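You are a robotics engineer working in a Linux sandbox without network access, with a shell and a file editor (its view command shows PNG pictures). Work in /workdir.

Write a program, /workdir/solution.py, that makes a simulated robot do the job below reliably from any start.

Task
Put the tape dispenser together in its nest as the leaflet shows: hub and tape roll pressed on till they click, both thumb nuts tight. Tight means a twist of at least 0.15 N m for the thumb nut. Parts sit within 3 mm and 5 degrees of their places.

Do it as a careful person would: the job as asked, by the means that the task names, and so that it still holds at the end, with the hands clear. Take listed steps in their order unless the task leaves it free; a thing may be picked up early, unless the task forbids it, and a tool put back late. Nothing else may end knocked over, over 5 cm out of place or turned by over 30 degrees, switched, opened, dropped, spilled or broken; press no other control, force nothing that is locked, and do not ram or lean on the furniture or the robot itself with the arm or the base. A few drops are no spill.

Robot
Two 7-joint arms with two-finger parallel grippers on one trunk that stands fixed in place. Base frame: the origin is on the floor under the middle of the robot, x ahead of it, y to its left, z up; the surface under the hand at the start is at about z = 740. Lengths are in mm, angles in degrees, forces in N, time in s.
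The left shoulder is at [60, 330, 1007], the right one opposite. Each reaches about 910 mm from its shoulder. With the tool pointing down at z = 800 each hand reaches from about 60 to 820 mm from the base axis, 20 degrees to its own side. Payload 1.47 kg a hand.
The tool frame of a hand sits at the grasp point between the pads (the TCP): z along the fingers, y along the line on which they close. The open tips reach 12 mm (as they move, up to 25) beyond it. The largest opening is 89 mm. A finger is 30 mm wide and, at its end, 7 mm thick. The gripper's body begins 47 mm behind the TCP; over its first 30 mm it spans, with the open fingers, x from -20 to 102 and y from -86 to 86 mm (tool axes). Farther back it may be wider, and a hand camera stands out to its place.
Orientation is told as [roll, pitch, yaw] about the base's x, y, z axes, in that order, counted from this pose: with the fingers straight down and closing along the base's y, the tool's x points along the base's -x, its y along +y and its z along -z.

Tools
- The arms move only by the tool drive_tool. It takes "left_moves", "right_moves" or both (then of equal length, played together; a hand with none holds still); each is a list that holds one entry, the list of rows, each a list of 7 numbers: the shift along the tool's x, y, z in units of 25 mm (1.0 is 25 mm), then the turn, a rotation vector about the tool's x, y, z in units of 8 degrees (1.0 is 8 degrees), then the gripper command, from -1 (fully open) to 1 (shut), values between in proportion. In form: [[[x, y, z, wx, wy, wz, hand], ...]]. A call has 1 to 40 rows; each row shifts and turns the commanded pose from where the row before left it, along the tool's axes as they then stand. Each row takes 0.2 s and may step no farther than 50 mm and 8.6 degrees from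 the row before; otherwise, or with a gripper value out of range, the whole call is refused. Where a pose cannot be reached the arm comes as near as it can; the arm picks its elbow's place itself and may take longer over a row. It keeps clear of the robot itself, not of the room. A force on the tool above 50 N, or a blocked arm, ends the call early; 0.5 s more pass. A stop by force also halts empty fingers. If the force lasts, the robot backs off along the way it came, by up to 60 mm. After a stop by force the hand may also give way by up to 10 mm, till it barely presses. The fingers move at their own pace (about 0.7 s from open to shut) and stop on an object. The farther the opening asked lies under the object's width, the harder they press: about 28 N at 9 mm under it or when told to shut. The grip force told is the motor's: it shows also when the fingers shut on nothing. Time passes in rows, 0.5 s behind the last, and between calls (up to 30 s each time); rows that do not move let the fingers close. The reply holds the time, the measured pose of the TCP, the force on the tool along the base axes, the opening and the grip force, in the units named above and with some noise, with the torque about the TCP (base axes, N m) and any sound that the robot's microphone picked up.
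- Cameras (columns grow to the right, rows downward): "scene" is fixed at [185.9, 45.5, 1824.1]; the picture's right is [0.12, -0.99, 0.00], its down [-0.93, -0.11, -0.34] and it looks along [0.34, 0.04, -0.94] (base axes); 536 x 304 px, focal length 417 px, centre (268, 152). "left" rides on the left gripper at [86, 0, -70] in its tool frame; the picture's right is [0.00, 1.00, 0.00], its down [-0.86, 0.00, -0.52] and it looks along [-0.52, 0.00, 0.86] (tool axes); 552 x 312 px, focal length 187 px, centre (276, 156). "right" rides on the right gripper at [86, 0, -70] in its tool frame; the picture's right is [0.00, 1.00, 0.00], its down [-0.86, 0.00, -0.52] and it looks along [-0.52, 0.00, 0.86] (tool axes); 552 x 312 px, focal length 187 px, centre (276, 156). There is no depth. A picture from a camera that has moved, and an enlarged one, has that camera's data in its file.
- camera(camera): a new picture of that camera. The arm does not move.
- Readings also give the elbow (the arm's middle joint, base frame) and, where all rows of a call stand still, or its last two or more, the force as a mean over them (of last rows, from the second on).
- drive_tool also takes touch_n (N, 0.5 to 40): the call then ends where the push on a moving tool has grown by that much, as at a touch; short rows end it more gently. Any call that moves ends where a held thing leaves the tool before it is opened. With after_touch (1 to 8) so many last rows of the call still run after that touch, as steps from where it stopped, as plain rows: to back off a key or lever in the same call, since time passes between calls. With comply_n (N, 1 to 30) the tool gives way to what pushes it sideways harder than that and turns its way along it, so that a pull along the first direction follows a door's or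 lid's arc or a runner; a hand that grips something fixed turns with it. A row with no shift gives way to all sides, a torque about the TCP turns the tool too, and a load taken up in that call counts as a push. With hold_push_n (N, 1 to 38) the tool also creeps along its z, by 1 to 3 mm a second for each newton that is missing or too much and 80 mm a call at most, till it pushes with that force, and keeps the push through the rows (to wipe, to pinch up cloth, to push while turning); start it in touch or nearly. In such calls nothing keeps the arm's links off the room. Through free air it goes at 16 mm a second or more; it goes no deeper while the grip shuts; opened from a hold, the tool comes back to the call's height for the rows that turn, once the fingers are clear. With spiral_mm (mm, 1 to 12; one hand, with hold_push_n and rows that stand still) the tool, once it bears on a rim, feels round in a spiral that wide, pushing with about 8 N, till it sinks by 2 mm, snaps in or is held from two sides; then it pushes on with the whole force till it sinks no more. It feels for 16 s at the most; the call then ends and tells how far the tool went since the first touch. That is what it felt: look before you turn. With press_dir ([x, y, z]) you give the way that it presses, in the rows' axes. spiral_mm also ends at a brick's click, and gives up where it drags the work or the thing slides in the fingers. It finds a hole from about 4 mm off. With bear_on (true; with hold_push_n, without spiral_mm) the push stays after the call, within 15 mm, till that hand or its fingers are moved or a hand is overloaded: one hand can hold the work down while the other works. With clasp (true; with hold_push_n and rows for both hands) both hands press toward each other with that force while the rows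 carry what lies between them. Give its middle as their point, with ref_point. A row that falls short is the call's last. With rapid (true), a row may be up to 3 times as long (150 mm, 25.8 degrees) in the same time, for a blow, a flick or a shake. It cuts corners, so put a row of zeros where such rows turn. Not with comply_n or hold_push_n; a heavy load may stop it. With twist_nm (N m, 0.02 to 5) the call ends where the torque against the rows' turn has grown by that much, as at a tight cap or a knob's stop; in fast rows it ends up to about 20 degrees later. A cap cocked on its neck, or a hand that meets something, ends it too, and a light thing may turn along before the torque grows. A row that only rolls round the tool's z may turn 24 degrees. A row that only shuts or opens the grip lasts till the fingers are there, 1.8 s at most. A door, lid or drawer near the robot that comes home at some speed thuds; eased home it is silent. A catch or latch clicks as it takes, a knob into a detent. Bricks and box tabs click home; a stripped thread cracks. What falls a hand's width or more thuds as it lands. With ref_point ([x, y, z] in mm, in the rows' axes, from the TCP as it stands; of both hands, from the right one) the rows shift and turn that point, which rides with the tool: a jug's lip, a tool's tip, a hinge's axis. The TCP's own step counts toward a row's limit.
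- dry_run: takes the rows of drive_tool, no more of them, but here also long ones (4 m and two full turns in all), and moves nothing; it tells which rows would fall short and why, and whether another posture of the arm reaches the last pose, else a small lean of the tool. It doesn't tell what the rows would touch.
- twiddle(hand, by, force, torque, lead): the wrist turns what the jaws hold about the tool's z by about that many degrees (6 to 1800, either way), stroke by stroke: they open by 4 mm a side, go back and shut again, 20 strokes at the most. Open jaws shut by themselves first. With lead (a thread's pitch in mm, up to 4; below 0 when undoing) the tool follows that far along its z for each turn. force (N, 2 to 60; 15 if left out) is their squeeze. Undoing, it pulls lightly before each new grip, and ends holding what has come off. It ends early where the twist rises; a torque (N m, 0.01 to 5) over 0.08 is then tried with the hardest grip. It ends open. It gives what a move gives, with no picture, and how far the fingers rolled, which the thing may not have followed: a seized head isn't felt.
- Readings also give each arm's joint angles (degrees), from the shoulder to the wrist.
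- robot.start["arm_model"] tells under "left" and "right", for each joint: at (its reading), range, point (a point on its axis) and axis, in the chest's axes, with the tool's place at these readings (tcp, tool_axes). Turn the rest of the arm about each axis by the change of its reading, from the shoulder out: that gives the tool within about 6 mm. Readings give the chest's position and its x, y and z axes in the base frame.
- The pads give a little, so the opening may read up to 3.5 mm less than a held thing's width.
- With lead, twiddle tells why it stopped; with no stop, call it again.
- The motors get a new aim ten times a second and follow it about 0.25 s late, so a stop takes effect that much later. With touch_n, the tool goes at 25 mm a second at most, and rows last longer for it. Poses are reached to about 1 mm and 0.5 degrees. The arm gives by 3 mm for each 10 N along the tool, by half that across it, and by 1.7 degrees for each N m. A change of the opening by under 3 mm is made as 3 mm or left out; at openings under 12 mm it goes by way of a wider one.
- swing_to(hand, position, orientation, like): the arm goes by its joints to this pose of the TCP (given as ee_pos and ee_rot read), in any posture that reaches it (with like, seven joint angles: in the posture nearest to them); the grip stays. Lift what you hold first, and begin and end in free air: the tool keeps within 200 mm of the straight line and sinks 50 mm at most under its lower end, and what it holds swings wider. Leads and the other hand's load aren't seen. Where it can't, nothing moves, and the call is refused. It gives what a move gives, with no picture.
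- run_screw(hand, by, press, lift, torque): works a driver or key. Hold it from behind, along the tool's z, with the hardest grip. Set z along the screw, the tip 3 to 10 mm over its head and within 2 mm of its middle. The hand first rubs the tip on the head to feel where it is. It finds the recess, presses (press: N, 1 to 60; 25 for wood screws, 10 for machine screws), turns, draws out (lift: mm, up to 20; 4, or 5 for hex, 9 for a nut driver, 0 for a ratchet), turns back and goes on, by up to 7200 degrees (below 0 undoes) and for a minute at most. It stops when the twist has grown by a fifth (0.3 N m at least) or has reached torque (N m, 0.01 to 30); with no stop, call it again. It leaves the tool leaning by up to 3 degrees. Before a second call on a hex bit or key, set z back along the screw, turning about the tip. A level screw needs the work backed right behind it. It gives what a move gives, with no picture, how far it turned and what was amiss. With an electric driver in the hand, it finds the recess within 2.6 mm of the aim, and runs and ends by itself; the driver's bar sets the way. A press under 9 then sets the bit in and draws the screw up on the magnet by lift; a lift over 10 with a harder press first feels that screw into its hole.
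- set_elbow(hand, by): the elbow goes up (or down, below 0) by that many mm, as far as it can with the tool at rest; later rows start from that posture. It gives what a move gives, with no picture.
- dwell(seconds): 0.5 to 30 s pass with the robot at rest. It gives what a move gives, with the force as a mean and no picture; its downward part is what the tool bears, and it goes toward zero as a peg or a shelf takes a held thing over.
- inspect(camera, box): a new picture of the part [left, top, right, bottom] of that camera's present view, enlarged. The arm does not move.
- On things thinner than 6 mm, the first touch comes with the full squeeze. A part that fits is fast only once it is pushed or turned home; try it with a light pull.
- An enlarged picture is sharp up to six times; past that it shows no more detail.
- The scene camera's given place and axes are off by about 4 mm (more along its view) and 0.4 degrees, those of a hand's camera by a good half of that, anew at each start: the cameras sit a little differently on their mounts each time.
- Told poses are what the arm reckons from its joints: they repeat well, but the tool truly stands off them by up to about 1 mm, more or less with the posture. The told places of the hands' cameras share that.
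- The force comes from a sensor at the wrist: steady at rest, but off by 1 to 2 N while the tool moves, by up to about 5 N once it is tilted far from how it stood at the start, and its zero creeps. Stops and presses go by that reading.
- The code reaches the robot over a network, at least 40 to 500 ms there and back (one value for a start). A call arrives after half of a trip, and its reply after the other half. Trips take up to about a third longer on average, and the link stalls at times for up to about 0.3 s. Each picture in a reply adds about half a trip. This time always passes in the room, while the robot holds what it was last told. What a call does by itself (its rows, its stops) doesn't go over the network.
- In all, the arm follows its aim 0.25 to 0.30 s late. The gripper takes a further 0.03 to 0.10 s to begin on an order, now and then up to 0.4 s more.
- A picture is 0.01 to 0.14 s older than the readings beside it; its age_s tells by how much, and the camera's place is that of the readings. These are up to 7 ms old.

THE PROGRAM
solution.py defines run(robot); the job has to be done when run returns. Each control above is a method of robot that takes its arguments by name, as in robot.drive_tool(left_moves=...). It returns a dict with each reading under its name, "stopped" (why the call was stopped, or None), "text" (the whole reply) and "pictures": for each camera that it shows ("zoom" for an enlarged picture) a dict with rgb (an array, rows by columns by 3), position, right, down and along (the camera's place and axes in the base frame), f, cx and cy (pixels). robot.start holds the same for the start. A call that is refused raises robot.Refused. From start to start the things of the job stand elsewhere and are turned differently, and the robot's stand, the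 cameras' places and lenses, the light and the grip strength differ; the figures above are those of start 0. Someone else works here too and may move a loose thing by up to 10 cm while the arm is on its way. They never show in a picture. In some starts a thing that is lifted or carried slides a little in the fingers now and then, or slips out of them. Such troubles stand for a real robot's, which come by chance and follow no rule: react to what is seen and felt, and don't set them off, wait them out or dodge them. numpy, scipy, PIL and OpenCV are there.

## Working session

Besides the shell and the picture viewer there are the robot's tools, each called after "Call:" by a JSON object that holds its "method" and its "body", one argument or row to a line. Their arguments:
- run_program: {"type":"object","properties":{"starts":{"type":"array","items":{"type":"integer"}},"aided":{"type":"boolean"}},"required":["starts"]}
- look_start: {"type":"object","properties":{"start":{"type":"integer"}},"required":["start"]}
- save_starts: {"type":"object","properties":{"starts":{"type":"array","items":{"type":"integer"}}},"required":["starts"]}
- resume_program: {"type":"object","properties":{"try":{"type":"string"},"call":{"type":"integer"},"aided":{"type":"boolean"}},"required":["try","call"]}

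Start 0 reads:
t: 0.0
left_ee_pos: [428.2, 175.1, 1069.3]
left_ee_rot: [0.0, 0.1, 0.0]
left_contact_force: [0.0, 0.0, 0.0]
left_wrist_torque: [0.0, 0.0, 0.0]
left_finger_gap: 88.9
left_grip_force: 0.0
left_joint angles: [39.2, -16.0, -14.1, 116.1, -3.9, 79.5, -153.7]
left_elbow: [44.1, 360.0, 1303.1]
right_ee_pos: [376.7, -107.2, 1062.7]
right_ee_rot: [0.0, 0.0, 0.0]
right_contact_force: [0.0, 0.0, 0.0]
right_wrist_torque: [0.0, 0.0, 0.0]
right_finger_gap: 88.9
right_grip_force: 0.2
right_joint angles: [48.1, -18.2, -11.0, 119.3, -3.5, 78.6, -141.6]
right_elbow: [39.2, -368.8, 1300.9]
chest position: [-0.0, -0.0, 1007.2]
chest axes: [[1.0, 0.0, 0.0], [0.0, 1.0, 0.0], [0.0, 0.0, 1.0]]
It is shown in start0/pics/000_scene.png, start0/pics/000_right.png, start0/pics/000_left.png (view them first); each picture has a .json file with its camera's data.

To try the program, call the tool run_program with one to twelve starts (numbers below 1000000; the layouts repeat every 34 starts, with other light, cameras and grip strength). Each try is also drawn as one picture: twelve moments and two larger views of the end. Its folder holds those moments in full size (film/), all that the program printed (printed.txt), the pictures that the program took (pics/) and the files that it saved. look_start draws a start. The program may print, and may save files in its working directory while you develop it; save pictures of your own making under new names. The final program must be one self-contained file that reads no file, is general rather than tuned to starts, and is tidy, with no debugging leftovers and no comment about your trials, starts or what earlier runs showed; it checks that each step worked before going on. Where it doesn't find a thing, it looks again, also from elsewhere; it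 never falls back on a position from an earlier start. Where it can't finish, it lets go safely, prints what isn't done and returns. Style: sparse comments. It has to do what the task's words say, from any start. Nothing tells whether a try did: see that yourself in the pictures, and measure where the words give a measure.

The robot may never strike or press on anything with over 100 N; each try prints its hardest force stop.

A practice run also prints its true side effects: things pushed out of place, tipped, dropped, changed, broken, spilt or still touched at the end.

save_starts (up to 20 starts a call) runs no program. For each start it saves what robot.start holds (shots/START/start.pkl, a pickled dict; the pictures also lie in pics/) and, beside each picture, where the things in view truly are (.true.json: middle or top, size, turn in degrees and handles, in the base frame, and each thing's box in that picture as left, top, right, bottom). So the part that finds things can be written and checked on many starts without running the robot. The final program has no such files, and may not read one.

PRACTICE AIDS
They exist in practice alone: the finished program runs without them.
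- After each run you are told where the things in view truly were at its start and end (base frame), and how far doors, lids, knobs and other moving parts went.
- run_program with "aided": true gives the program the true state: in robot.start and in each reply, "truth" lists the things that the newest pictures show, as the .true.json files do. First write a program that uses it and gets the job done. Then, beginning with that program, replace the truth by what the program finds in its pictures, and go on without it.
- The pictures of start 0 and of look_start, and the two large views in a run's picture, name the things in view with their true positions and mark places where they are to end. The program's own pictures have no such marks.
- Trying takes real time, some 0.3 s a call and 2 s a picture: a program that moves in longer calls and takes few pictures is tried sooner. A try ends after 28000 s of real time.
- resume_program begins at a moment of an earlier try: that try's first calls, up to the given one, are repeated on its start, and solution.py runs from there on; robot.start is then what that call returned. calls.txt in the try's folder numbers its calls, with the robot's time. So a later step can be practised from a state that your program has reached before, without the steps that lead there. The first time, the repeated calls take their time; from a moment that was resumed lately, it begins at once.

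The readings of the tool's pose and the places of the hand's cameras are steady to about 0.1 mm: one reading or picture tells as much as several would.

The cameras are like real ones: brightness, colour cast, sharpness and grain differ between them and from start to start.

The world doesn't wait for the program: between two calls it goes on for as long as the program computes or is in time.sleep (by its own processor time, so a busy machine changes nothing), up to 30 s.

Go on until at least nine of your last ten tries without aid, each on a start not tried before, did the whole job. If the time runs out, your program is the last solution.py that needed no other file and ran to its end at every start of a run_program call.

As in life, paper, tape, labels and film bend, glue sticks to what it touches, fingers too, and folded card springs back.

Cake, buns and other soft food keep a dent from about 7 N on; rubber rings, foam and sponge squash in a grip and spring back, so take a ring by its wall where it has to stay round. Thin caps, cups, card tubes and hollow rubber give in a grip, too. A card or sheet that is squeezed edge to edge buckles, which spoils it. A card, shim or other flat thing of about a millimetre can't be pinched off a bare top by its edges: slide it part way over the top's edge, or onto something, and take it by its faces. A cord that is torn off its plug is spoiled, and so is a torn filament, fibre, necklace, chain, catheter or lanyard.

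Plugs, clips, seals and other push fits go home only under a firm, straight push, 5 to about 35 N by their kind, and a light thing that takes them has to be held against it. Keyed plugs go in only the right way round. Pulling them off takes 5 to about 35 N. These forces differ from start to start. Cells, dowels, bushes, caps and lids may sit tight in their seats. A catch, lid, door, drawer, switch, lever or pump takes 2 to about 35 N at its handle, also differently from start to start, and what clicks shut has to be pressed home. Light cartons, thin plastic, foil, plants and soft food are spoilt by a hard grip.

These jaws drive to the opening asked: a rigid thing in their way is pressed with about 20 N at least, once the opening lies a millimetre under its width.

```bash
cd /workdir; ls -laR . | head -50; cat start0/pics/*.json; nproc; free -g
```

```text
.:
total 16
drwxr-xr-x  4 agent agent 4096 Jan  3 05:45 .
drwxr-xr-x 22 root  root  4096 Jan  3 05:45 ..
drwxr-xr-x  2 agent agent 4096 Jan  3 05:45 pics
drwxr-xr-x  3 agent agent 4096 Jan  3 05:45 start0

./pics:
total 8
drwxr-xr-x 2 agent agent 4096 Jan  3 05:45 .
drwxr-xr-x 4 agent agent 4096 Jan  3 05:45 ..

./start0:
total 12
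drwxr-xr-x 3 agent agent 4096 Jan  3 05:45 .
drwxr-xr-x 4 agent agent 4096 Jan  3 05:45 ..
drwxr-xr-x 2 agent agent 4096 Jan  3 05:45 pics

./start0/pics:
total 716
drwxr-xr-x 2 agent agent   4096 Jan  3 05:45 .
drwxr-xr-x 3 agent agent   4096 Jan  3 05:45 ..
-rw-r--r-- 1 agent agent    194 Jan  1  1970 000_left.json
-rw-r--r-- 1 agent agent 266609 Jan  1  1970 000_left.png
-rw-r--r-- 1 agent agent    196 Jan  1  1970 000_right.json
-rw-r--r-- 1 agent agent 212901 Jan  1  1970 000_right.png
-rw-r--r-- 1 agent agent    192 Jan  1  1970 000_scene.json
-rw-r--r-- 1 agent agent 227641 Jan  1  1970 000_scene.png
{"position": [342.2, 174.9, 1139.4], "right": [-0.0011, 1.0, -0.0021], "down": [0.8568, 0.002, 0.5156], "along": [0.5156, -0.0012, -0.8568], "f": 187.4, "cx": 276.0, "cy": 156.0, "age_s": 0.022}{"position": [289.8, -106.8, 1134.5], "right": [-0.0006, 1.0, -0.0019], "down": [0.8562, 0.0015, 0.5166], "along": [0.5166, -0.0013, -0.8562], "f": 187.4, "cx": 276.0, "cy": 156.0, "age_s": 0.042}{"position": [185.9, 45.5, 1824.1], "right": [0.1161, -0.9932, 0.0], "down": [-0.9323, -0.109, -0.3448], "along": [0.3425, 0.04, -0.9387], "f": 416.8, "cx": 268.0, "cy": 152.0, "age_s": 0.049}2
               total        used        free      shared  buff/cache   available
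Mem:               3           0           3           0           0           3
Swap:              0           0           0
```

View /workdir/start0/pics/000_scene.png

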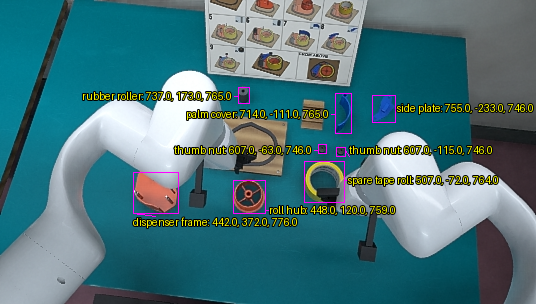

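View /workdir/start0/pics/000_right.png

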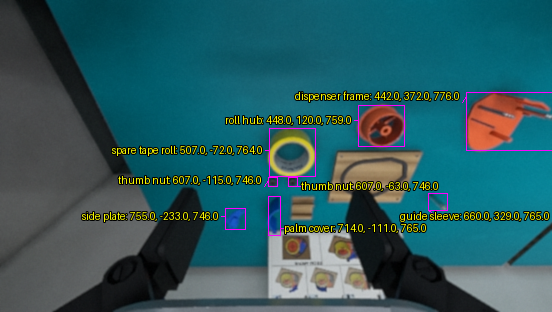

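View /workdir/start0/pics/000_left.png

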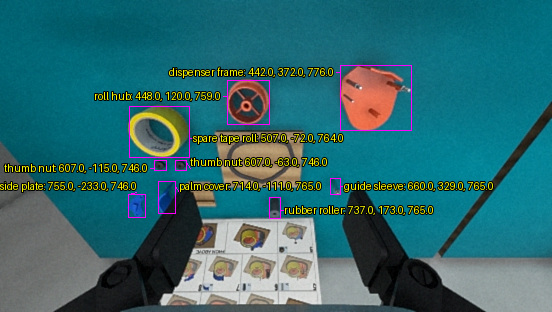

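Call:
{"method": "save_starts", "body": {
  "starts": [0,1,2,3,4,5,6,7,8,9,10,11,12,13,14,15,16,17,18,19]
}}

```text
shots/0: start.pkl, pics/000_scene.true.json, pics/000_right.true.json, pics/000_left.true.json
shots/1: start.pkl, pics/000_scene.true.json, pics/000_right.true.json, pics/000_left.true.json
shots/2: start.pkl, pics/000_scene.true.json, pics/000_right.true.json, pics/000_left.true.json
shots/3: start.pkl, pics/000_scene.true.json, pics/000_right.true.json, pics/000_left.true.json
shots/4: start.pkl, pics/000_scene.true.json, pics/000_right.true.json, pics/000_left.true.json
shots/5: start.pkl, pics/000_scene.true.json, pics/000_right.true.json, pics/000_left.true.json
shots/6: start.pkl, pics/000_scene.true.json, pics/000_right.true.json, pics/000_left.true.json
shots/7: start.pkl, pics/000_scene.true.json, pics/000_right.true.json, pics/000_left.true.json
shots/8: start.pkl, pics/000_scene.true.json, pics/000_right.true.json, pics/000_left.true.json
shots/9: start.pkl, pics/000_scene.true.json, pics/000_right.true.json, pics/000_left.true.json
shots/10: start.pkl, pics/000_scene.true.json, pics/000_right.true.json, pics/000_left.true.json
shots/11: start.pkl, pics/000_scene.true.json, pics/000_right.true.json, pics/000_left.true.json
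shots/12: start.pkl, pics/000_scene.true.json, pics/000_right.true.json, pics/000_left.true.json
shots/13: start.pkl, pics/000_scene.true.json, pics/000_right.true.json, pics/000_left.true.json
shots/14: start.pkl, pics/000_scene.true.json, pics/000_right.true.json, pics/000_left.true.json
shots/15: start.pkl, pics/000_scene.true.json, pics/000_right.true.json, pics/000_left.true.json
shots/16: start.pkl, pics/000_scene.true.json, pics/000_right.true.json, pics/000_left.true.json
shots/17: start.pkl, pics/000_scene.true.json, pics/000_right.true.json, pics/000_left.true.json
shots/18: start.pkl, pics/000_scene.true.json, pics/000_right.true.json, pics/000_left.true.json
shots/19: start.pkl, pics/000_scene.true.json, pics/000_right.true.json, pics/000_left.true.json
```

Call:
{"method": "look_start", "body": {
  "start": 1
}}

```text
t: 0.0
left_ee_pos: [531.0, 85.5, 1001.5]
left_ee_rot: [0.0, 0.0, 0.0]
left_contact_force: [0.0, 0.0, 0.0]
left_wrist_torque: [0.0, 0.0, 0.0]
left_finger_gap: 88.8
left_grip_force: 0.1
left_joint angles: [4.6, 11.6, 25.4, 98.2, -5.2, 71.4, -148.8]
left_elbow: [163.1, 299.0, 1284.0]
right_ee_pos: [411.6, -320.1, 1038.9]
right_ee_rot: [0.0, -0.1, -0.1]
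right_contact_force: [0.0, 0.0, 0.0]
right_wrist_torque: [0.0, 0.0, 0.0]
right_finger_gap: 88.8
right_grip_force: 0.1
right_joint angles: [62.4, -39.6, -45.3, 127.6, -27.1, 83.3, -152.1]
right_elbow: [20.0, -488.1, 1256.0]
chest position: [-0.2, -0.1, 1006.9]
chest axes: [[1.0, 0.0004, 0.0], [-0.0004, 1.0, 0.0], [0.0, 0.0, 1.0]]
pictures: runs/002_start1/pics/000_scene.png, runs/002_start1/pics/000_right.png, runs/002_start1/pics/000_left.png
```

```bash
cd /workdir; ls -R shots/0 runs; cat shots/0/pics/000_scene.true.json; echo; cat shots/0/pics/000_left.true.json; python -c "
import pickle
d=pickle.load(open('shots/0/start.pkl','rb'))
for k,v in d.items():
    if k!='pictures': print(k,':',v)
for k,v in d['pictures'].items(): print(k,{a:(b.shape if a=='rgb' else b) for a,b in v.items()})
"; python -V; pip list 2>/dev/null
```

```text
runs:
002_start1

runs/002_start1:
pics

runs/002_start1/pics:
000_left.json
000_left.png
000_right.json
000_right.png
000_scene.json
000_scene.png

shots/0:
pics
start.pkl

shots/0/pics:
000_left.json
000_left.png
000_left.true.json
000_right.json
000_right.png
000_right.true.json
000_scene.json
000_scene.png
000_scene.true.json
{"time_s": 0.0, "things": [{"name": "dispenser frame", "centre": [442.0, 372.0, 776.0], "size": [144.0, 110.0, 73.0], "yaw": 23.0, "tilt": 0, "foot_top_z": [740.0, 813.0], "box": [133, 172, 178, 213]}, {"name": "guide sleeve", "centre": [660.0, 329.0, 765.0], "size": [13.0, 13.0, 50.0], "yaw": 39.0, "tilt": 0, "foot_top_z": [740.0, 790.0]}, {"name": "rubber roller", "centre": [737.0, 173.0, 765.0], "size": [28.0, 28.0, 50.0], "yaw": -19.0, "tilt": 0, "foot_top_z": [740.0, 790.0], "box": [238, 87, 249, 103]}, {"name": "palm cover", "centre": [714.0, -111.0, 765.0], "size": [102.0, 35.0, 50.0], "yaw": -177.0, "tilt":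 0, "foot_top_z": [740.0, 790.0], "box": [335, 93, 351, 133]}, {"name": "side plate", "centre": [755.0, -233.0, 746.0], "size": [64.0, 91.0, 13.0], "yaw": 87.0, "tilt": 0, "foot_top_z": [740.0, 753.0], "box": [372, 95, 395, 122]}, {"name": "roll hub", "centre": [448.0, 120.0, 759.0], "size": [84.0, 84.0, 38.0], "yaw": 40.0, "tilt": 0, "foot_top_z": [740.0, 778.0], "box": [233, 180, 265, 213]}, {"name": "spare tape roll", "centre": [507.0, -72.0, 764.0], "size": [99.0, 99.0, 48.0], "yaw": -115.0, "tilt": 0, "foot_top_z": [740.0, 788.0], "box": [304, 161, 344, 202]}, {"name": "thumb nut", "centre": [607.0, -115.0, 746.0], "size": [23.0, 23.0, 12.0], "yaw": -11.0, "tilt": 0, "foot_top_z": [740.0, 752.0], "box": [336, 147, 345, 156]}, {"name": "thumb nut", "centre": [607.0, -63.0, 746.0], "size": [23.0, 23.0, 12.0], "yaw": 28.0, "tilt": 0, "foot_top_z": [740.0, 752.0], "box": [318, 144, 326, 153]}]}
{"time_s": 0.0, "things": [{"name": "dispenser frame", "centre": [442.0, 372.0, 776.0], "size": [144.0, 110.0, 73.0], "yaw": 23.0, "tilt": 0, "foot_top_z": [740.0, 813.0], "box": [340, 65, 411, 130]}, {"name": "guide sleeve", "centre": [660.0, 329.0, 765.0], "size": [13.0, 13.0, 50.0], "yaw": 39.0, "tilt": 0, "foot_top_z": [740.0, 790.0], "box": [330, 178, 340, 194]}, {"name": "rubber roller", "centre": [737.0, 173.0, 765.0], "size": [28.0, 28.0, 50.0], "yaw": -19.0, "tilt": 0, "foot_top_z": [740.0, 790.0], "box": [269, 197, 280, 218]}, {"name": "palm cover", "centre": [714.0, -111.0, 765.0], "size": [102.0, 35.0, 50.0], "yaw": -177.0, "tilt": 0, "foot_top_z": [740.0, 790.0], "box": [158, 181, 175, 213]}, {"name": "side plate", "centre": [755.0, -233.0, 746.0], "size": [64.0, 91.0, 13.0], "yaw": 87.0, "tilt": 0, "foot_top_z": [740.0, 753.0], "box": [128, 194, 145, 217]}, {"name":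 "roll hub", "centre": [448.0, 120.0, 759.0], "size": [84.0, 84.0, 38.0], "yaw": 40.0, "tilt": 0, "foot_top_z": [740.0, 778.0], "box": [227, 80, 269, 124]}, {"name": "spare tape roll", "centre": [507.0, -72.0, 764.0], "size": [99.0, 99.0, 48.0], "yaw": -115.0, "tilt": 0, "foot_top_z": [740.0, 788.0], "box": [129, 106, 189, 157]}, {"name": "thumb nut", "centre": [607.0, -115.0, 746.0], "size": [23.0, 23.0, 12.0], "yaw": -11.0, "tilt": 0, "foot_top_z": [740.0, 752.0], "box": [154, 160, 166, 170]}, {"name": "thumb nut", "centre": [607.0, -63.0, 746.0], "size": [23.0, 23.0, 12.0], "yaw": 28.0, "tilt": 0, "foot_top_z": [740.0, 752.0], "box": [175, 160, 186, 170]}]}stopped : None
text : t: 0.0
left_ee_pos: [428.2, 175.1, 1069.3]
left_ee_rot: [0.0, 0.1, 0.0]
left_contact_force: [0.0, 0.0, 0.0]
left_wrist_torque: [0.0, 0.0, 0.0]
left_finger_gap: 88.9
left_grip_force: 0.0
left_joint angles: [39.2, -16.0, -14.1, 116.1, -3.9, 79.5, -153.7]
left_elbow: [44.1, 360.0, 1303.1]
right_ee_pos: [376.7, -107.2, 1062.7]
right_ee_rot: [0.0, 0.0, 0.0]
right_contact_force: [0.0, 0.0, 0.0]
right_wrist_torque: [0.0, 0.0, 0.0]
right_finger_gap: 88.9
right_grip_force: 0.2
right_joint angles: [48.1, -18.2, -11.0, 119.3, -3.5, 78.6, -141.6]
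right_elbow: [39.2, -368.8, 1300.9]
chest position: [-0.0, -0.0, 1007.2]
chest axes: [[1.0, 0.0, 0.0], [0.0, 1.0, 0.0], [0.0, 0.0, 1.0]]
t : 0.0
left_ee_pos : [428.2, 175.1, 1069.3]
left_ee_rot : [0.0, 0.1, 0.0]
left_contact_force : [0.0, 0.0, 0.0]
left_wrist_torque : [0.0, 0.0, 0.0]
left_finger_gap : 88.9
left_grip_force : 0.0
left_joint angles : [39.2, -16.0, -14.1, 116.1, -3.9, 79.5, -153.7]
left_elbow : [44.1, 360.0, 1303.1]
right_ee_pos : [376.7, -107.2, 1062.7]
right_ee_rot : [0.0, 0.0, 0.0]
right_contact_force : [0.0, 0.0, 0.0]
right_wrist_torque : [0.0, 0.0, 0.0]
right_finger_gap : 88.9
right_grip_force : 0.2
right_joint angles : [48.1, -18.2, -11.0, 119.3, -3.5, 78.6, -141.6]
right_elbow : [39.2, -368.8, 1300.9]
chest position : [-0.0, -0.0, 1007.2]
chest axes : [[1.0, 0.0, 0.0], [0.0, 1.0, 0.0], [0.0, 0.0, 1.0]]
arm_model : {'left': {'at': [39.16, -15.96, -14.07, 116.05, -3.86, 79.53, -153.66], 'range': [[-175.0, 175.0], [-116.0, 118.0], [-175.0, 175.0], [-3.0, 181.0], [-175.0, 175.0], [-95.0, 178.0], [-175.0, 175.0]], 'point': [[60.0, 330.0, 0.0], [60.0, 330.0, 0.0], [-2.5, 380.9, 281.7], [43.6, 359.9, 295.7], [360.4, 209.0, 309.2], [360.4, 209.0, 309.2], [428.4, 175.2, 212.1]], 'axis': [[0.0, 0.0, -1.0], [0.6315, 0.7754, 0.0], [0.2132, -0.1737, -0.9614], [0.4314, 0.8997, -0.0668], [-0.8812, 0.4361, 0.1826], [0.4434, 0.8963, -0.0007], [0.0011, 0.0002, 1.0]], 'slides': [False, False, False, False, False, False, False], 'tcp': [428.2, 175.2, 62.3], 'tool_axes': [[-1.0, -0.0003, 0.0011], [-0.0003, 1.0, -0.0002], [-0.0011, -0.0002, -1.0]]}, 'right': {'at': [48.14, -18.23, -10.99, 119.33, -3.49, 78.59, -141.62], 'range': [[-175.0, 175.0], [-116.0, 118.0], [-175.0, 175.0], [-3.0, 181.0], [-175.0, 175.0], [-95.0, 178.0], [-175.0, 175.0]], 'point': [[60.0, -330.0, 0.0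], [60.0, -330.0, 0.0], [-1.2, -398.3, 278.3], [38.9, -368.5, 294.4], [317.0, -154.2, 302.6], [317.0, -154.2, 302.6], [376.6, -107.0, 205.6]], 'axis': [[0.0, 0.0, 1.0], [-0.7448, 0.6673, 0.0], [-0.2088, -0.2331, 0.9498], [-0.6103, 0.7899, 0.0596], [0.7684, 0.6087, -0.1975], [-0.6209, 0.7839, -0.0001], [0.0003, 0.0001, -1.0]], 'slides': [False, False, False, False, False, False, False], 'tcp': [376.7, -107.0, 55.8], 'tool_axes': [[-1.0, -0.0001, -0.0003], [-0.0001, 1.0, 0.0001], [0.0003, 0.0001, -1.0]]}}
scene {'position': array([ 185.9,   45.5, 1824.1]), 'right': array([ 0.1161, -0.9932,  0.    ]), 'down': array([-0.9323, -0.109 , -0.3448]), 'along': array([ 0.3425,  0.04  , -0.9387]), 'f': 416.8, 'cx': 268.0, 'cy': 152.0, 'age_s': 0.049, 'rgb': (304, 536, 3)}
right {'position': array([ 289.8, -106.8, 1134.5]), 'right': array([-6.0e-04,  1.0e+00, -1.9e-03]), 'down': array([0.8562, 0.0015, 0.5166]), 'along': array([ 0.5166, -0.0013, -0.8562]), 'f': 187.4, 'cx': 276.0, 'cy': 156.0, 'age_s': 0.042, 'rgb': (312, 552, 3)}
left {'position': array([ 342.2,  174.9, 1139.4]), 'right': array([-0.0011,  1.    , -0.0021]), 'down': array([0.8568, 0.002 , 0.5156]), 'along': array([ 0.5156, -0.0012, -0.8568]), 'f': 187.4, 'cx': 276.0, 'cy': 156.0, 'age_s': 0.022, 'rgb': (312, 552, 3)}
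Python 3.13.15
```

View /workdir/runs/002_start1/pics/000_scene.png

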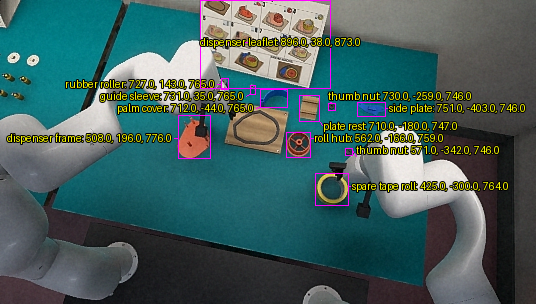

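Call:
{"method": "save_starts", "body": {
  "starts": [20,21,22,23,24,25,26,27,28,29,30,31,32,33]
}}

```text
shots/20: start.pkl, pics/000_scene.true.json, pics/000_right.true.json, pics/000_left.true.json
shots/21: start.pkl, pics/000_scene.true.json, pics/000_right.true.json, pics/000_left.true.json
shots/22: start.pkl, pics/000_scene.true.json, pics/000_right.true.json, pics/000_left.true.json
shots/23: start.pkl, pics/000_scene.true.json, pics/000_right.true.json, pics/000_left.true.json
shots/24: start.pkl, pics/000_scene.true.json, pics/000_right.true.json, pics/000_left.true.json
shots/25: start.pkl, pics/000_scene.true.json, pics/000_right.true.json, pics/000_left.true.json
shots/26: start.pkl, pics/000_scene.true.json, pics/000_right.true.json, pics/000_left.true.json
shots/27: start.pkl, pics/000_scene.true.json, pics/000_right.true.json, pics/000_left.true.json
shots/28: start.pkl, pics/000_scene.true.json, pics/000_right.true.json, pics/000_left.true.json
shots/29: start.pkl, pics/000_scene.true.json, pics/000_right.true.json, pics/000_left.true.json
shots/30: start.pkl, pics/000_scene.true.json, pics/000_right.true.json, pics/000_left.true.json
shots/31: start.pkl, pics/000_scene.true.json, pics/000_right.true.json, pics/000_left.true.json
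shots/32: start.pkl, pics/000_scene.true.json, pics/000_right.true.json, pics/000_left.true.json
shots/33: start.pkl, pics/000_scene.true.json, pics/000_right.true.json, pics/000_left.true.json
```

```bash
cd /workdir; mkdir -p dev; cat > dev/tab.py <<'E'
import json,pickle,numpy as np
from PIL import Image
for s in range(34):
    T={}
    for c in ['scene','left','right']:
        for t in json.load(open(f'shots/{s}/pics/000_{c}.true.json'))['things']:
            T[(t['name'],tuple(t['centre']))]=t
    print(s)
    for k in sorted(T):
        t=T[k]; print('   ',t['name'],t['centre'],t['size'],t['yaw'],t['tilt'],{a:b for a,b in t.items() if a not in('name','centre','size','yaw','tilt','box','foot_top_z')})
ims=[pickle.load(open(f'shots/{s}/start.pkl','rb'))['pictures']['scene']['rgb'] for s in range(34)]
print(set(i.shape for i in ims))
for k in range(3):
    W=Image.new('RGB',(536*3,304*4))
    for i,im in enumerate(ims[k*12:k*12+12]): W.paste(Image.fromarray(im),(536*(i%3),304*(i//3)))
    W.save(f'dev/m{k}.png')
E
python dev/tab.py | head -150
```

```text
0
    dispenser frame [442.0, 372.0, 776.0] [144.0, 110.0, 73.0] 23.0 0 {}
    guide sleeve [660.0, 329.0, 765.0] [13.0, 13.0, 50.0] 39.0 0 {}
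    palm cover [714.0, -111.0, 765.0] [102.0, 35.0, 50.0] -177.0 0 {}
    roll hub [448.0, 120.0, 759.0] [84.0, 84.0, 38.0] 40.0 0 {}
    rubber roller [737.0, 173.0, 765.0] [28.0, 28.0, 50.0] -19.0 0 {}
    side plate [755.0, -233.0, 746.0] [64.0, 91.0, 13.0] 87.0 0 {}
    spare tape roll [507.0, -72.0, 764.0] [99.0, 99.0, 48.0] -115.0 0 {}
    thumb nut [607.0, -115.0, 746.0] [23.0, 23.0, 12.0] -11.0 0 {}
    thumb nut [607.0, -63.0, 746.0] [23.0, 23.0, 12.0] 28.0 0 {}
1
    dispenser frame [508.0, 196.0, 776.0] [144.0, 110.0, 73.0] 164.0 0 {}
    dispenser leaflet [896.0, 38.0, 873.0] [420.0, 193.0, 265.0] -94.0 0 {}
    guide sleeve [731.0, 35.0, 765.0] [13.0, 13.0, 50.0] 141.0 0 {}
    palm cover [712.0, -44.0, 765.0] [102.0, 35.0, 50.0] -46.0 0 {}
    plate rest [710.0, -180.0, 747.0] [60.0, 90.0, 14.0] -90.0 0 {}
    roll hub [562.0, -166.0, 759.0] [84.0, 84.0, 38.0] -26.0 0 {}
    rubber roller [727.0, 143.0, 765.0] [28.0, 28.0, 50.0] -16.0 0 {}
    side plate [751.0, -403.0, 746.0] [64.0, 91.0, 13.0] 23.0 0 {}
    spare tape roll [425.0, -300.0, 764.0] [99.0, 99.0, 48.0] -72.0 0 {}
    thumb nut [571.0, -342.0, 746.0] [23.0, 23.0, 12.0] 13.0 0 {}
    thumb nut [730.0, -259.0, 746.0] [23.0, 23.0, 12.0] -86.0 0 {}
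2
    dispenser frame [641.0, 433.0, 776.0] [144.0, 110.0, 73.0] 40.0 0 {}
    guide sleeve [736.0, 227.0, 765.0] [13.0, 13.0, 50.0] 123.0 0 {}
    palm cover [593.0, 274.0, 765.0] [102.0, 35.0, 50.0] 84.0 0 {}
    plate rest [710.0, -80.0, 747.0] [60.0, 90.0, 14.0] -90.0 0 {}
    roll hub [499.0, -133.0, 759.0] [84.0, 84.0, 38.0] 23.0 0 {}
    rubber roller [489.0, 271.0, 765.0] [28.0, 28.0, 50.0] 81.0 0 {}
    side plate [439.0, 33.0, 746.0] [64.0, 91.0, 13.0] -118.0 0 {}
    spare tape roll [746.0, -326.0, 764.0] [99.0, 99.0, 48.0] 6.0 0 {}
    thumb nut [633.0, -119.0, 746.0] [23.0, 23.0, 12.0] 177.0 0 {}
    thumb nut [736.0, -159.0, 746.0] [23.0, 23.0, 12.0] -131.0 0 {}
3
    dispenser frame [398.0, 258.0, 776.0] [144.0, 110.0, 73.0] -114.0 0 {}
    guide sleeve [552.0, 180.0, 765.0] [13.0, 13.0, 50.0] -32.0 0 {}
    palm cover [632.0, 182.0, 765.0] [102.0, 35.0, 50.0] 56.0 0 {}
    plate rest [616.0, -230.0, 747.0] [60.0, 90.0, 14.0] -98.0 0 {}
    roll hub [513.0, -389.0, 759.0] [84.0, 84.0, 38.0] -98.0 0 {}
    rubber roller [740.0, 52.0, 765.0] [28.0, 28.0, 50.0] 108.0 0 {}
    side plate [579.0, -212.0, 758.0] [64.0, 91.0, 13.0] 102.0 13 {}
    spare tape roll [430.0, -65.0, 764.0] [99.0, 99.0, 48.0] 40.0 0 {}
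    thumb nut [411.0, -187.0, 746.0] [23.0, 23.0, 12.0] 99.0 0 {}
    thumb nut [660.0, -141.0, 746.0] [23.0, 23.0, 12.0] 76.0 0 {}
4
    dispenser frame [642.0, 376.0, 776.0] [144.0, 110.0, 73.0] -178.0 0 {}
    guide sleeve [508.0, 119.0, 765.0] [13.0, 13.0, 50.0] -9.0 0 {}
    palm cover [587.0, 254.0, 765.0] [102.0, 35.0, 50.0] -156.0 0 {}
    roll hub [417.0, -13.0, 759.0] [84.0, 84.0, 38.0] 27.0 0 {}
    rubber roller [459.0, 166.0, 765.0] [28.0, 28.0, 50.0] 176.0 0 {}
    side plate [681.0, -420.0, 746.0] [64.0, 91.0, 13.0] -120.0 0 {}
    spare tape roll [410.0, -265.0, 764.0] [99.0, 99.0, 48.0] 159.0 0 {}
    thumb nut [616.0, -275.0, 746.0] [23.0, 23.0, 12.0] -68.0 0 {}
    thumb nut [745.0, -355.0, 746.0] [23.0, 23.0, 12.0] -29.0 0 {}
5
    dispenser frame [520.0, 271.0, 776.0] [144.0, 110.0, 73.0] -34.0 0 {}
    guide sleeve [734.0, 177.0, 765.0] [13.0, 13.0, 50.0] 175.0 0 {}
    lamp driver [540.0, 920.0, 762.0] [20.0, 20.0, 44.0] -95.0 0 {}
    lamp driver [605.0, 920.0, 762.0] [20.0, 20.0, 44.0] -45.0 0 {}
    palm cover [709.0, 6.0, 765.0] [102.0, 35.0, 50.0] 119.0 0 {}
    plate rest [665.0, -190.0, 747.0] [60.0, 90.0, 14.0] -59.0 0 {}
    roll hub [444.0, 93.0, 759.0] [84.0, 84.0, 38.0] 74.0 0 {}
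    rubber roller [733.0, 302.0, 765.0] [28.0, 28.0, 50.0] 75.0 0 {}
    side plate [719.0, -212.0, 757.0] [64.0, 91.0, 13.0] 68.0 13 {}
    spare tape roll [480.0, -321.0, 764.0] [99.0, 99.0, 48.0] 106.0 0 {}
    thumb nut [548.0, -203.0, 746.0] [23.0, 23.0, 12.0] 177.0 0 {}
    thumb nut [664.0, -310.0, 746.0] [23.0, 23.0, 12.0] -72.0 0 {}
6
    dispenser frame [536.0, 366.0, 776.0] [144.0, 110.0, 73.0] -23.0 0 {}
    guide sleeve [740.0, 43.0, 765.0] [13.0, 13.0, 50.0] 64.0 0 {}
    palm cover [709.0, 183.0, 765.0] [102.0, 35.0, 50.0] -125.0 0 {}
    plate rest [710.0, -130.0, 747.0] [60.0, 90.0, 14.0] -90.0 0 {}
    roll hub [341.0, -30.0, 759.0] [84.0, 84.0, 38.0] 150.0 0 {}
    rubber roller [450.0, -9.0, 765.0] [28.0, 28.0, 50.0] 177.0 0 {}
    side plate [776.0, -253.0, 752.0] [64.0, 91.0, 13.0] 41.0 20 {}
    spare tape roll [576.0, -303.0, 764.0] [99.0, 99.0, 48.0] -28.0 0 {}
    thumb nut [342.0, -218.0, 746.0] [23.0, 23.0, 12.0] 39.0 0 {}
    thumb nut [748.0, -264.0, 746.0] [23.0, 23.0, 12.0] -109.0 0 {}
7
    dispenser frame [521.0, 251.0, 776.0] [144.0, 110.0, 73.0] -4.0 0 {}
    guide sleeve [679.0, 126.0, 765.0] [13.0, 13.0, 50.0] -78.0 0 {}
    palm cover [779.0, 165.0, 765.0] [102.0, 35.0, 50.0] -103.0 0 {}
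    plate rest [760.0, -180.0, 747.0] [60.0, 90.0, 14.0] -90.0 0 {}
    roll hub [479.0, 69.0, 759.0] [84.0, 84.0, 38.0] -67.0 0 {}
    rubber roller [669.0, 219.0, 765.0] [28.0, 28.0, 50.0] -55.0 0 {}
    side plate [749.0, 11.0, 754.0] [64.0, 91.0, 13.0] -91.0 10 {}
    spare tape roll [495.0, -259.0, 764.0] [99.0, 99.0, 48.0] -72.0 0 {}
    thumb nut [564.0, -153.0, 746.0] [23.0, 23.0, 12.0] -25.0 0 {}
    thumb nut [684.0, -197.0, 746.0] [23.0, 23.0, 12.0] 74.0 0 {}
8
    dispenser frame [655.0, 170.0, 776.0] [144.0, 110.0, 73.0] -179.0 0 {}
    guide sleeve [461.0, 24.0, 765.0] [13.0, 13.0, 50.0] -127.0 0 {}
    palm cover [496.0, 124.0, 765.0] [102.0, 35.0, 50.0] 178.0 0 {}
    plate rest [710.0, -230.0, 747.0] [60.0, 90.0, 14.0] -90.0 0 {}
    roll hub [578.0, -251.0, 759.0] [84.0, 84.0, 38.0] 177.0 0 {}
    rubber roller [641.0, 292.0, 765.0] [28.0, 28.0, 50.0] 177.0 0 {}
    side plate [497.0, -67.0, 753.0] [64.0, 91.0, 13.0] 46.0 18 {}
    spare tape roll [453.0, -327.0, 764.0] [99.0, 99.0, 48.0] 108.0 0 {}
    thumb nut [443.0, -200.0, 746.0] [23.0, 23.0, 12.0] -159.0 0 {}
    thumb nut [815.0, -326.0, 746.0] [23.0, 23.0, 12.0] -27.0 0 {}
9
    dispenser frame [384.0, 275.0, 776.0] [144.0, 110.0, 73.0] 100.0 0 {}
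    guide sleeve [726.0, 101.0, 765.0] [13.0, 13.0, 50.0] -21.0 0 {}
    palm cover [613.0, 504.0, 765.0] [102.0, 35.0, 50.0] 134.0 0 {}
    roll hub [406.0, 101.0, 759.0] [84.0, 84.0, 38.0] 135.0 0 {}
    rubber roller [703.0, 276.0, 765.0] [28.0, 28.0, 50.0] 168.0 0 {}
    side plate [678.0, -185.0, 746.0] [64.0, 91.0, 13.0] 142.0 0 {}
    spare tape roll [464.0, -234.0, 764.0] [99.0, 99.0, 48.0] -9.0 0 {}
    thumb nut [497.0, 102.0, 746.0] [23.0, 23.0, 12.0] -166.0 0 {}
    thumb nut [737.0, 43.0, 746.0] [23.0, 23.0, 12.0] -126.0 0 {}
10
    dispenser frame [416.0, 262.0, 776.0] [144.0, 110.0, 73.0] -143.0 0 {}
    guide sleeve [556.0, 239.0, 765.0] [13.0, 13.0, 50.0] 126.0 0 {}
    palm cover [726.0, 89.0, 765.0] [102.0, 35.0, 50.0] 161.0 0 {}
    roll hub [495.0, -119.0, 759.0] [84.0, 84.0, 38.0] 26.0 0 {}
    rubber roller [731.0, 214.0, 765.0] [28.0, 28.0, 50.0] -168.0 0 {}
    side plate [364.0, -199.0, 746.0] [64.0, 91.0, 13.0] 56.0 0 {}
    spare tape roll [584.0, -340.0, 764.0] [99.0, 99.0, 48.0] 0.0 0 {}
    thumb nut [598.0, -257.0, 746.0] [23.0, 23.0, 12.0] -106.0 0 {}
    thumb nut [748.0, -318.0, 746.0] [23.0, 23.0, 12.0] 178.0 0 {}
11
    dispenser frame [599.0, 468.0, 776.0] [144.0, 110.0, 73.0] 41.0 0 {}
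    guide sleeve [516.0, 264.0, 765.0] [13.0, 13.0, 50.0] -70.0 0 {}
    palm cover [724.0, 306.0, 765.0] [102.0, 35.0, 50.0] 103.0 0 {}
    roll hub [760.0, -235.0, 759.0] [84.0, 84.0, 38.0] -155.0 0 {}
    rubber roller [388.0, 252.0, 765.0] [28.0, 28.0, 50.0] 14.0 0 {}
    side plate [596.0, -82.0, 746.0] [64.0, 91.0, 13.0] -108.0 0 {}
    spare tape roll [459.0, -177.0, 764.0] [99.0, 99.0, 48.0] -153.0 0 {}
    thumb nut [458.0, 20.0, 746.0] [23.0, 23.0, 12.0] 87.0 0 {}
    thumb nut [731.0, -5.0, 746.0] [23.0, 23.0, 12.0] 179.0 0 {}
12
    dispenser frame [494.0, 156.0, 776.0] [144.0, 110.0, 73.0] -164.0 0 {}
    guide sleeve [608.0, 168.0, 765.0] [13.0, 13.0, 50.0] -22.0 0 {}
    palm cover [735.0, 59.0, 765.0] [102.0, 35.0, 50.0] 91.0 0 {}
    plate rest [710.0, -230.0, 747.0] [60.0, 90.0, 14.0] -90.0 0 {}
    roll hub [612.0, -443.0, 759.0] [84.0, 84.0, 38.0] 62.0 0 {}
    rubber roller [771.0, 219.0, 765.0] [28.0, 28.0, 50.0] 156.0 0 {}
    side plate [711.0, -286.0, 754.0] [64.0, 91.0, 13.0] -134.0 17 {}
    spare tape roll [414.0, -484.0, 764.0] [99.0, 99.0, 48.0] -85.0 0 {}
    thumb nut [469.0, -272.0, 746.0] [23.0, 23.0, 12.0] -102.0 0 {}
    thumb nut [545.0, -272.0, 746.0] [23.0, 23.0, 12.0] 157.0 0 {}
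13
    dispenser frame [525.0, 398.0, 776.0] [144.0, 110.0, 73.0] 108.0 0 {}
    guide sleeve [735.0, 241.0, 765.0] [13.0, 13.0, 50.0] 90.0 0 {}
    palm cover [717.0, 134.0, 765.0] [102.0, 35.0, 50.0] -123.0 0 {}
    plate rest [710.0, -130.0, 747.0] [60.0, 90.0, 14.0] -90.0 0 {}
    roll hub [556.0, -167.0, 759.0] [84.0, 84.0, 38.0] 65.0 0 {}
    rubber roller [580.0, 254.0, 765.0] [28.0, 28.0, 50.0] 180.0 0 {}
    side plate [443.0, 13.0, 746.0] [64.0, 91.0, 13.0] 124.0 0 {}
    spare tape roll [577.0, -294.0, 764.0] [99.0, 99.0, 48.0] -82.0 0 {}
```

```bash
cd /workdir; python dev/tab.py | grep -E "^[0-9{]|side plate|nest|rest|leaflet" | awk '{printf "%s%s", ($0 ~ /^[0-9{]/ ? "\n":" | "), $0}' | sed 's/\.0//g; s/{}//g; s/  */ /g; s/\[64, 91, 13\]//; s/\[60, 90, 14\]//'; python dev/tab.py | grep -vE "side plate" | grep -vE " 0 \{\}|^[0-9]"
```

```text
0 | side plate [755, -233, 746]  87 0 
1 | dispenser leaflet [896, 38, 873] [420, 193, 265] -94 0 | plate rest [710, -180, 747]  -90 0 | side plate [751, -403, 746]  23 0 
2 | plate rest [710, -80, 747]  -90 0 | side plate [439, 33, 746]  -118 0 
3 | plate rest [616, -230, 747]  -98 0 | side plate [579, -212, 758]  102 13 
4 | side plate [681, -420, 746]  -120 0 
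5 | plate rest [665, -190, 747]  -59 0 | side plate [719, -212, 757]  68 13 
6 | plate rest [710, -130, 747]  -90 0 | side plate [776, -253, 752]  41 20 
7 | plate rest [760, -180, 747]  -90 0 | side plate [749, 11, 754]  -91 10 
8 | plate rest [710, -230, 747]  -90 0 | side plate [497, -67, 753]  46 18 
9 | side plate [678, -185, 746]  142 0 
10 | side plate [364, -199, 746]  56 0 
11 | side plate [596, -82, 746]  -108 0 
12 | plate rest [710, -230, 747]  -90 0 | side plate [711, -286, 754]  -134 17 
13 | plate rest [710, -130, 747]  -90 0 | side plate [443, 13, 746]  124 0 
14 | plate rest [760, -80, 747]  -90 0 | side plate [738, -297, 746]  164 0 
15 | side plate [717, -388, 746]  -170 0 
16 | plate rest [760, -80, 747]  -90 0 | side plate [623, -241, 758]  150 0 
17 | plate rest [710, -130, 747]  -90 0 | side plate [714, -104, 760]  143 0 
18 | plate rest [710, -80, 747]  -90 0 | side plate [513, -22, 753]  -81 26 
19 | plate rest [710, -180, 747]  -90 0 | side plate [833, -421, 746]  89 0 
20 | side plate [627, -341, 746]  -38 0 
21 | side plate [710, -370, 746]  -5 0 
22 | side plate [709, -319, 746]  -112 0 
23 | side plate [637, 112, 758]  -150 0 
24 | plate rest [760, -80, 747]  -90 0 | side plate [626, -90, 746]  120 0 
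25 | side plate [671, -116, 758]  -102 19 
26 | plate rest [710, -130, 747]  -90 0 | side plate [628, -242, 746]  33 0 
27 | side plate [589, -27, 755]  -153 10 
28 | plate rest [620, -232, 747]  -105 0 | side plate [648, -185, 756]  36 11 
29 | plate rest [710, -130, 747]  -90 0 | side plate [586, 63, 758]  76 0 
30 | side plate [726, -296, 746]  117 0 
31 | plate rest [721, -26, 747]  -110 0 | side plate [729, -40, 759]  -3 19 
32 | side plate [698, -167, 756]  -82 12 
33 | plate rest [710, -130, 747]  -90 0 | side plate [363, -245, 746]  89 0 
{(304, 536, 3)}{(304, 536, 3)}
```

View /workdir/dev/m0.png

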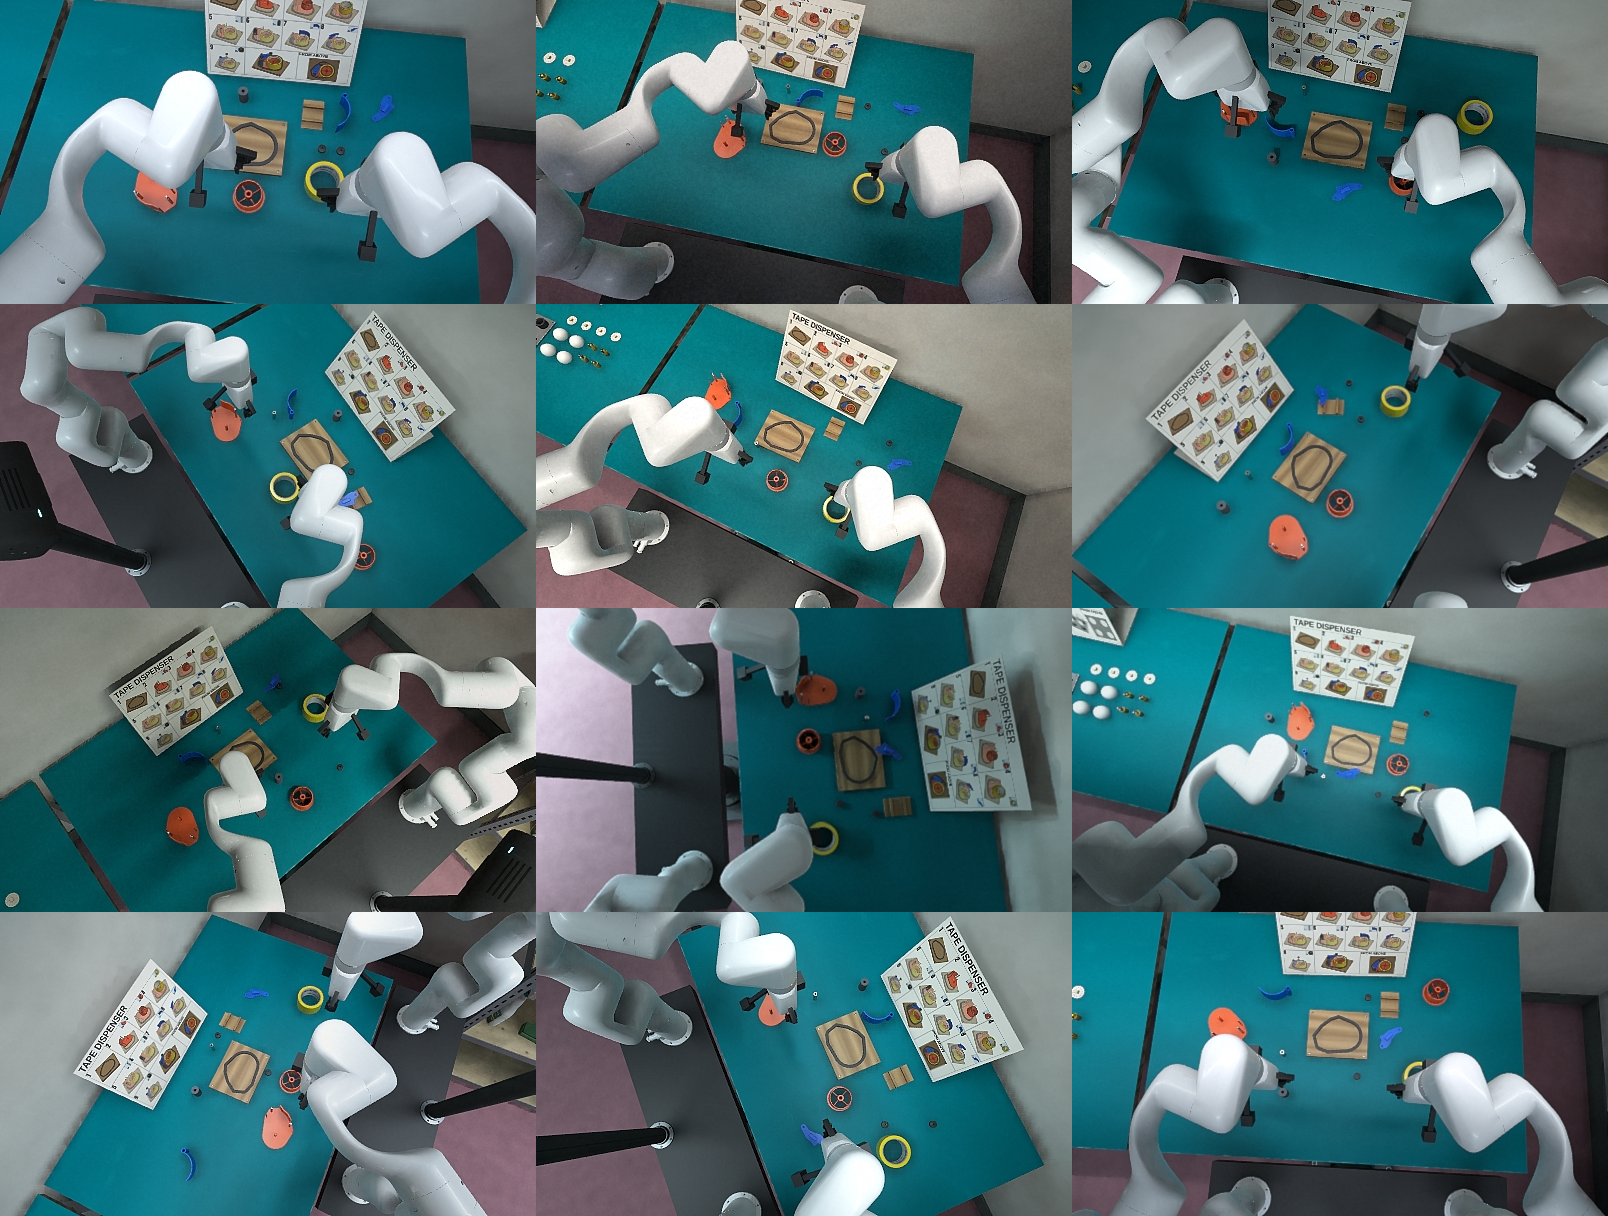

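```bash
cd /workdir; cat > dev/base.py <<'E'
import numpy as np, pickle
from scipy.spatial.transform import Rotation as Rot
R0=np.diag([-1.,1.,-1.])
def rot(rpy): return Rot.from_euler('xyz',rpy,degrees=True).as_matrix()@R0
class Bot:
    def __init__(s,robot):
        s.r=robot; s.last=robot.start; s.grip={'left':-1,'right':-1}
    def pose(s,h): return np.array(s.last[h+'_ee_pos'],float),rot(s.last[h+'_ee_rot'])
    def rows(s,h,p,R,step=45,astep=8,g=None):
        p0,Ra=s.pose(h); p=np.array(p,float)
        w=Rot.from_matrix(Ra.T@R).as_rotvec()
        n=max(1,int(np.ceil(np.linalg.norm(p-p0)/step)),int(np.ceil(np.degrees(np.linalg.norm(w))/astep)))
        out=[]
        for i in range(n):
            Ri=Ra@Rot.from_rotvec(w*i/n).as_matrix()
            out.append([*(Ri.T@(p-p0)/n/25),*(np.degrees(w)/n/8),s.grip[h]])
        return [[float(x) for x in r] for r in out]
    def move(s,h,p,R=None,step=45,astep=8,**k):
        if R is None: R=s.pose(h)[1]
        rows=s.rows(h,p,R,step,astep)
        for i in range(0,len(rows),40):
            s.last=s.r.drive_tool(**{h+'_moves':[rows[i:i+40]]},**k)
            if s.last['stopped']: print('stopped',s.last['stopped']); break
        return s.last
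    def jaw(s,h,w):
        s.grip[h]=float(np.clip(1-2*w/89,-1,1))
        s.last=s.r.drive_tool(**{h+'_moves':[[[0,0,0,0,0,0,s.grip[h]]]]})
        return s.last
def proj(c,P):
    d=np.array(P,float)-c['position']; z=d@c['along']
    return np.stack([c['cx']+c['f']*(d@c['right'])/z,c['cy']+c['f']*(d@c['down'])/z],-1)
E
cat dev/base.py > solution.py; cat >> solution.py <<'E'
def run(robot):
    b=Bot(robot)
    print(robot.start.get('truth'))
    r=b.move('right',[350,-400,1050]); print(r.keys(), r['pictures'].keys()); print(r['text'])
    r=b.move('left',[680,40,960],rot([0,-25,0]))
    r=robot.camera(camera='left'); print(r['text'], r.get('truth'))
    for box in ([100,0,452,200],[138,78,414,234],[138,0,276,78],[276,0,414,78],[138,78,276,156],[276,78,414,156],[138,156,276,234],[276,156,414,234]):
        r=robot.inspect(camera='left',box=box); z=r['pictures']['zoom']; print(r['text'],{a:(v.shape if a=='rgb' else v) for a,v in z.items()})
    r=b.move('left',[350,400,1050],rot([0,0,0]))
    r=robot.camera(camera='scene'); print(r['text'], r.get('truth'))
    for t in r['truth']['things'] if isinstance(r['truth'],dict) else r['truth']:
        if 'box' in t:
            x0,y0,x1,y1=t['box']
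            q=robot.inspect(camera='scene',box=[max(0,x0-8),max(0,y0-8),x1+8,y1+8]); z=q['pictures']['zoom']; print(t['name'],z['rgb'].shape,z['f'],z['cx'],z['cy'])
E
```

```text
(no output)
```

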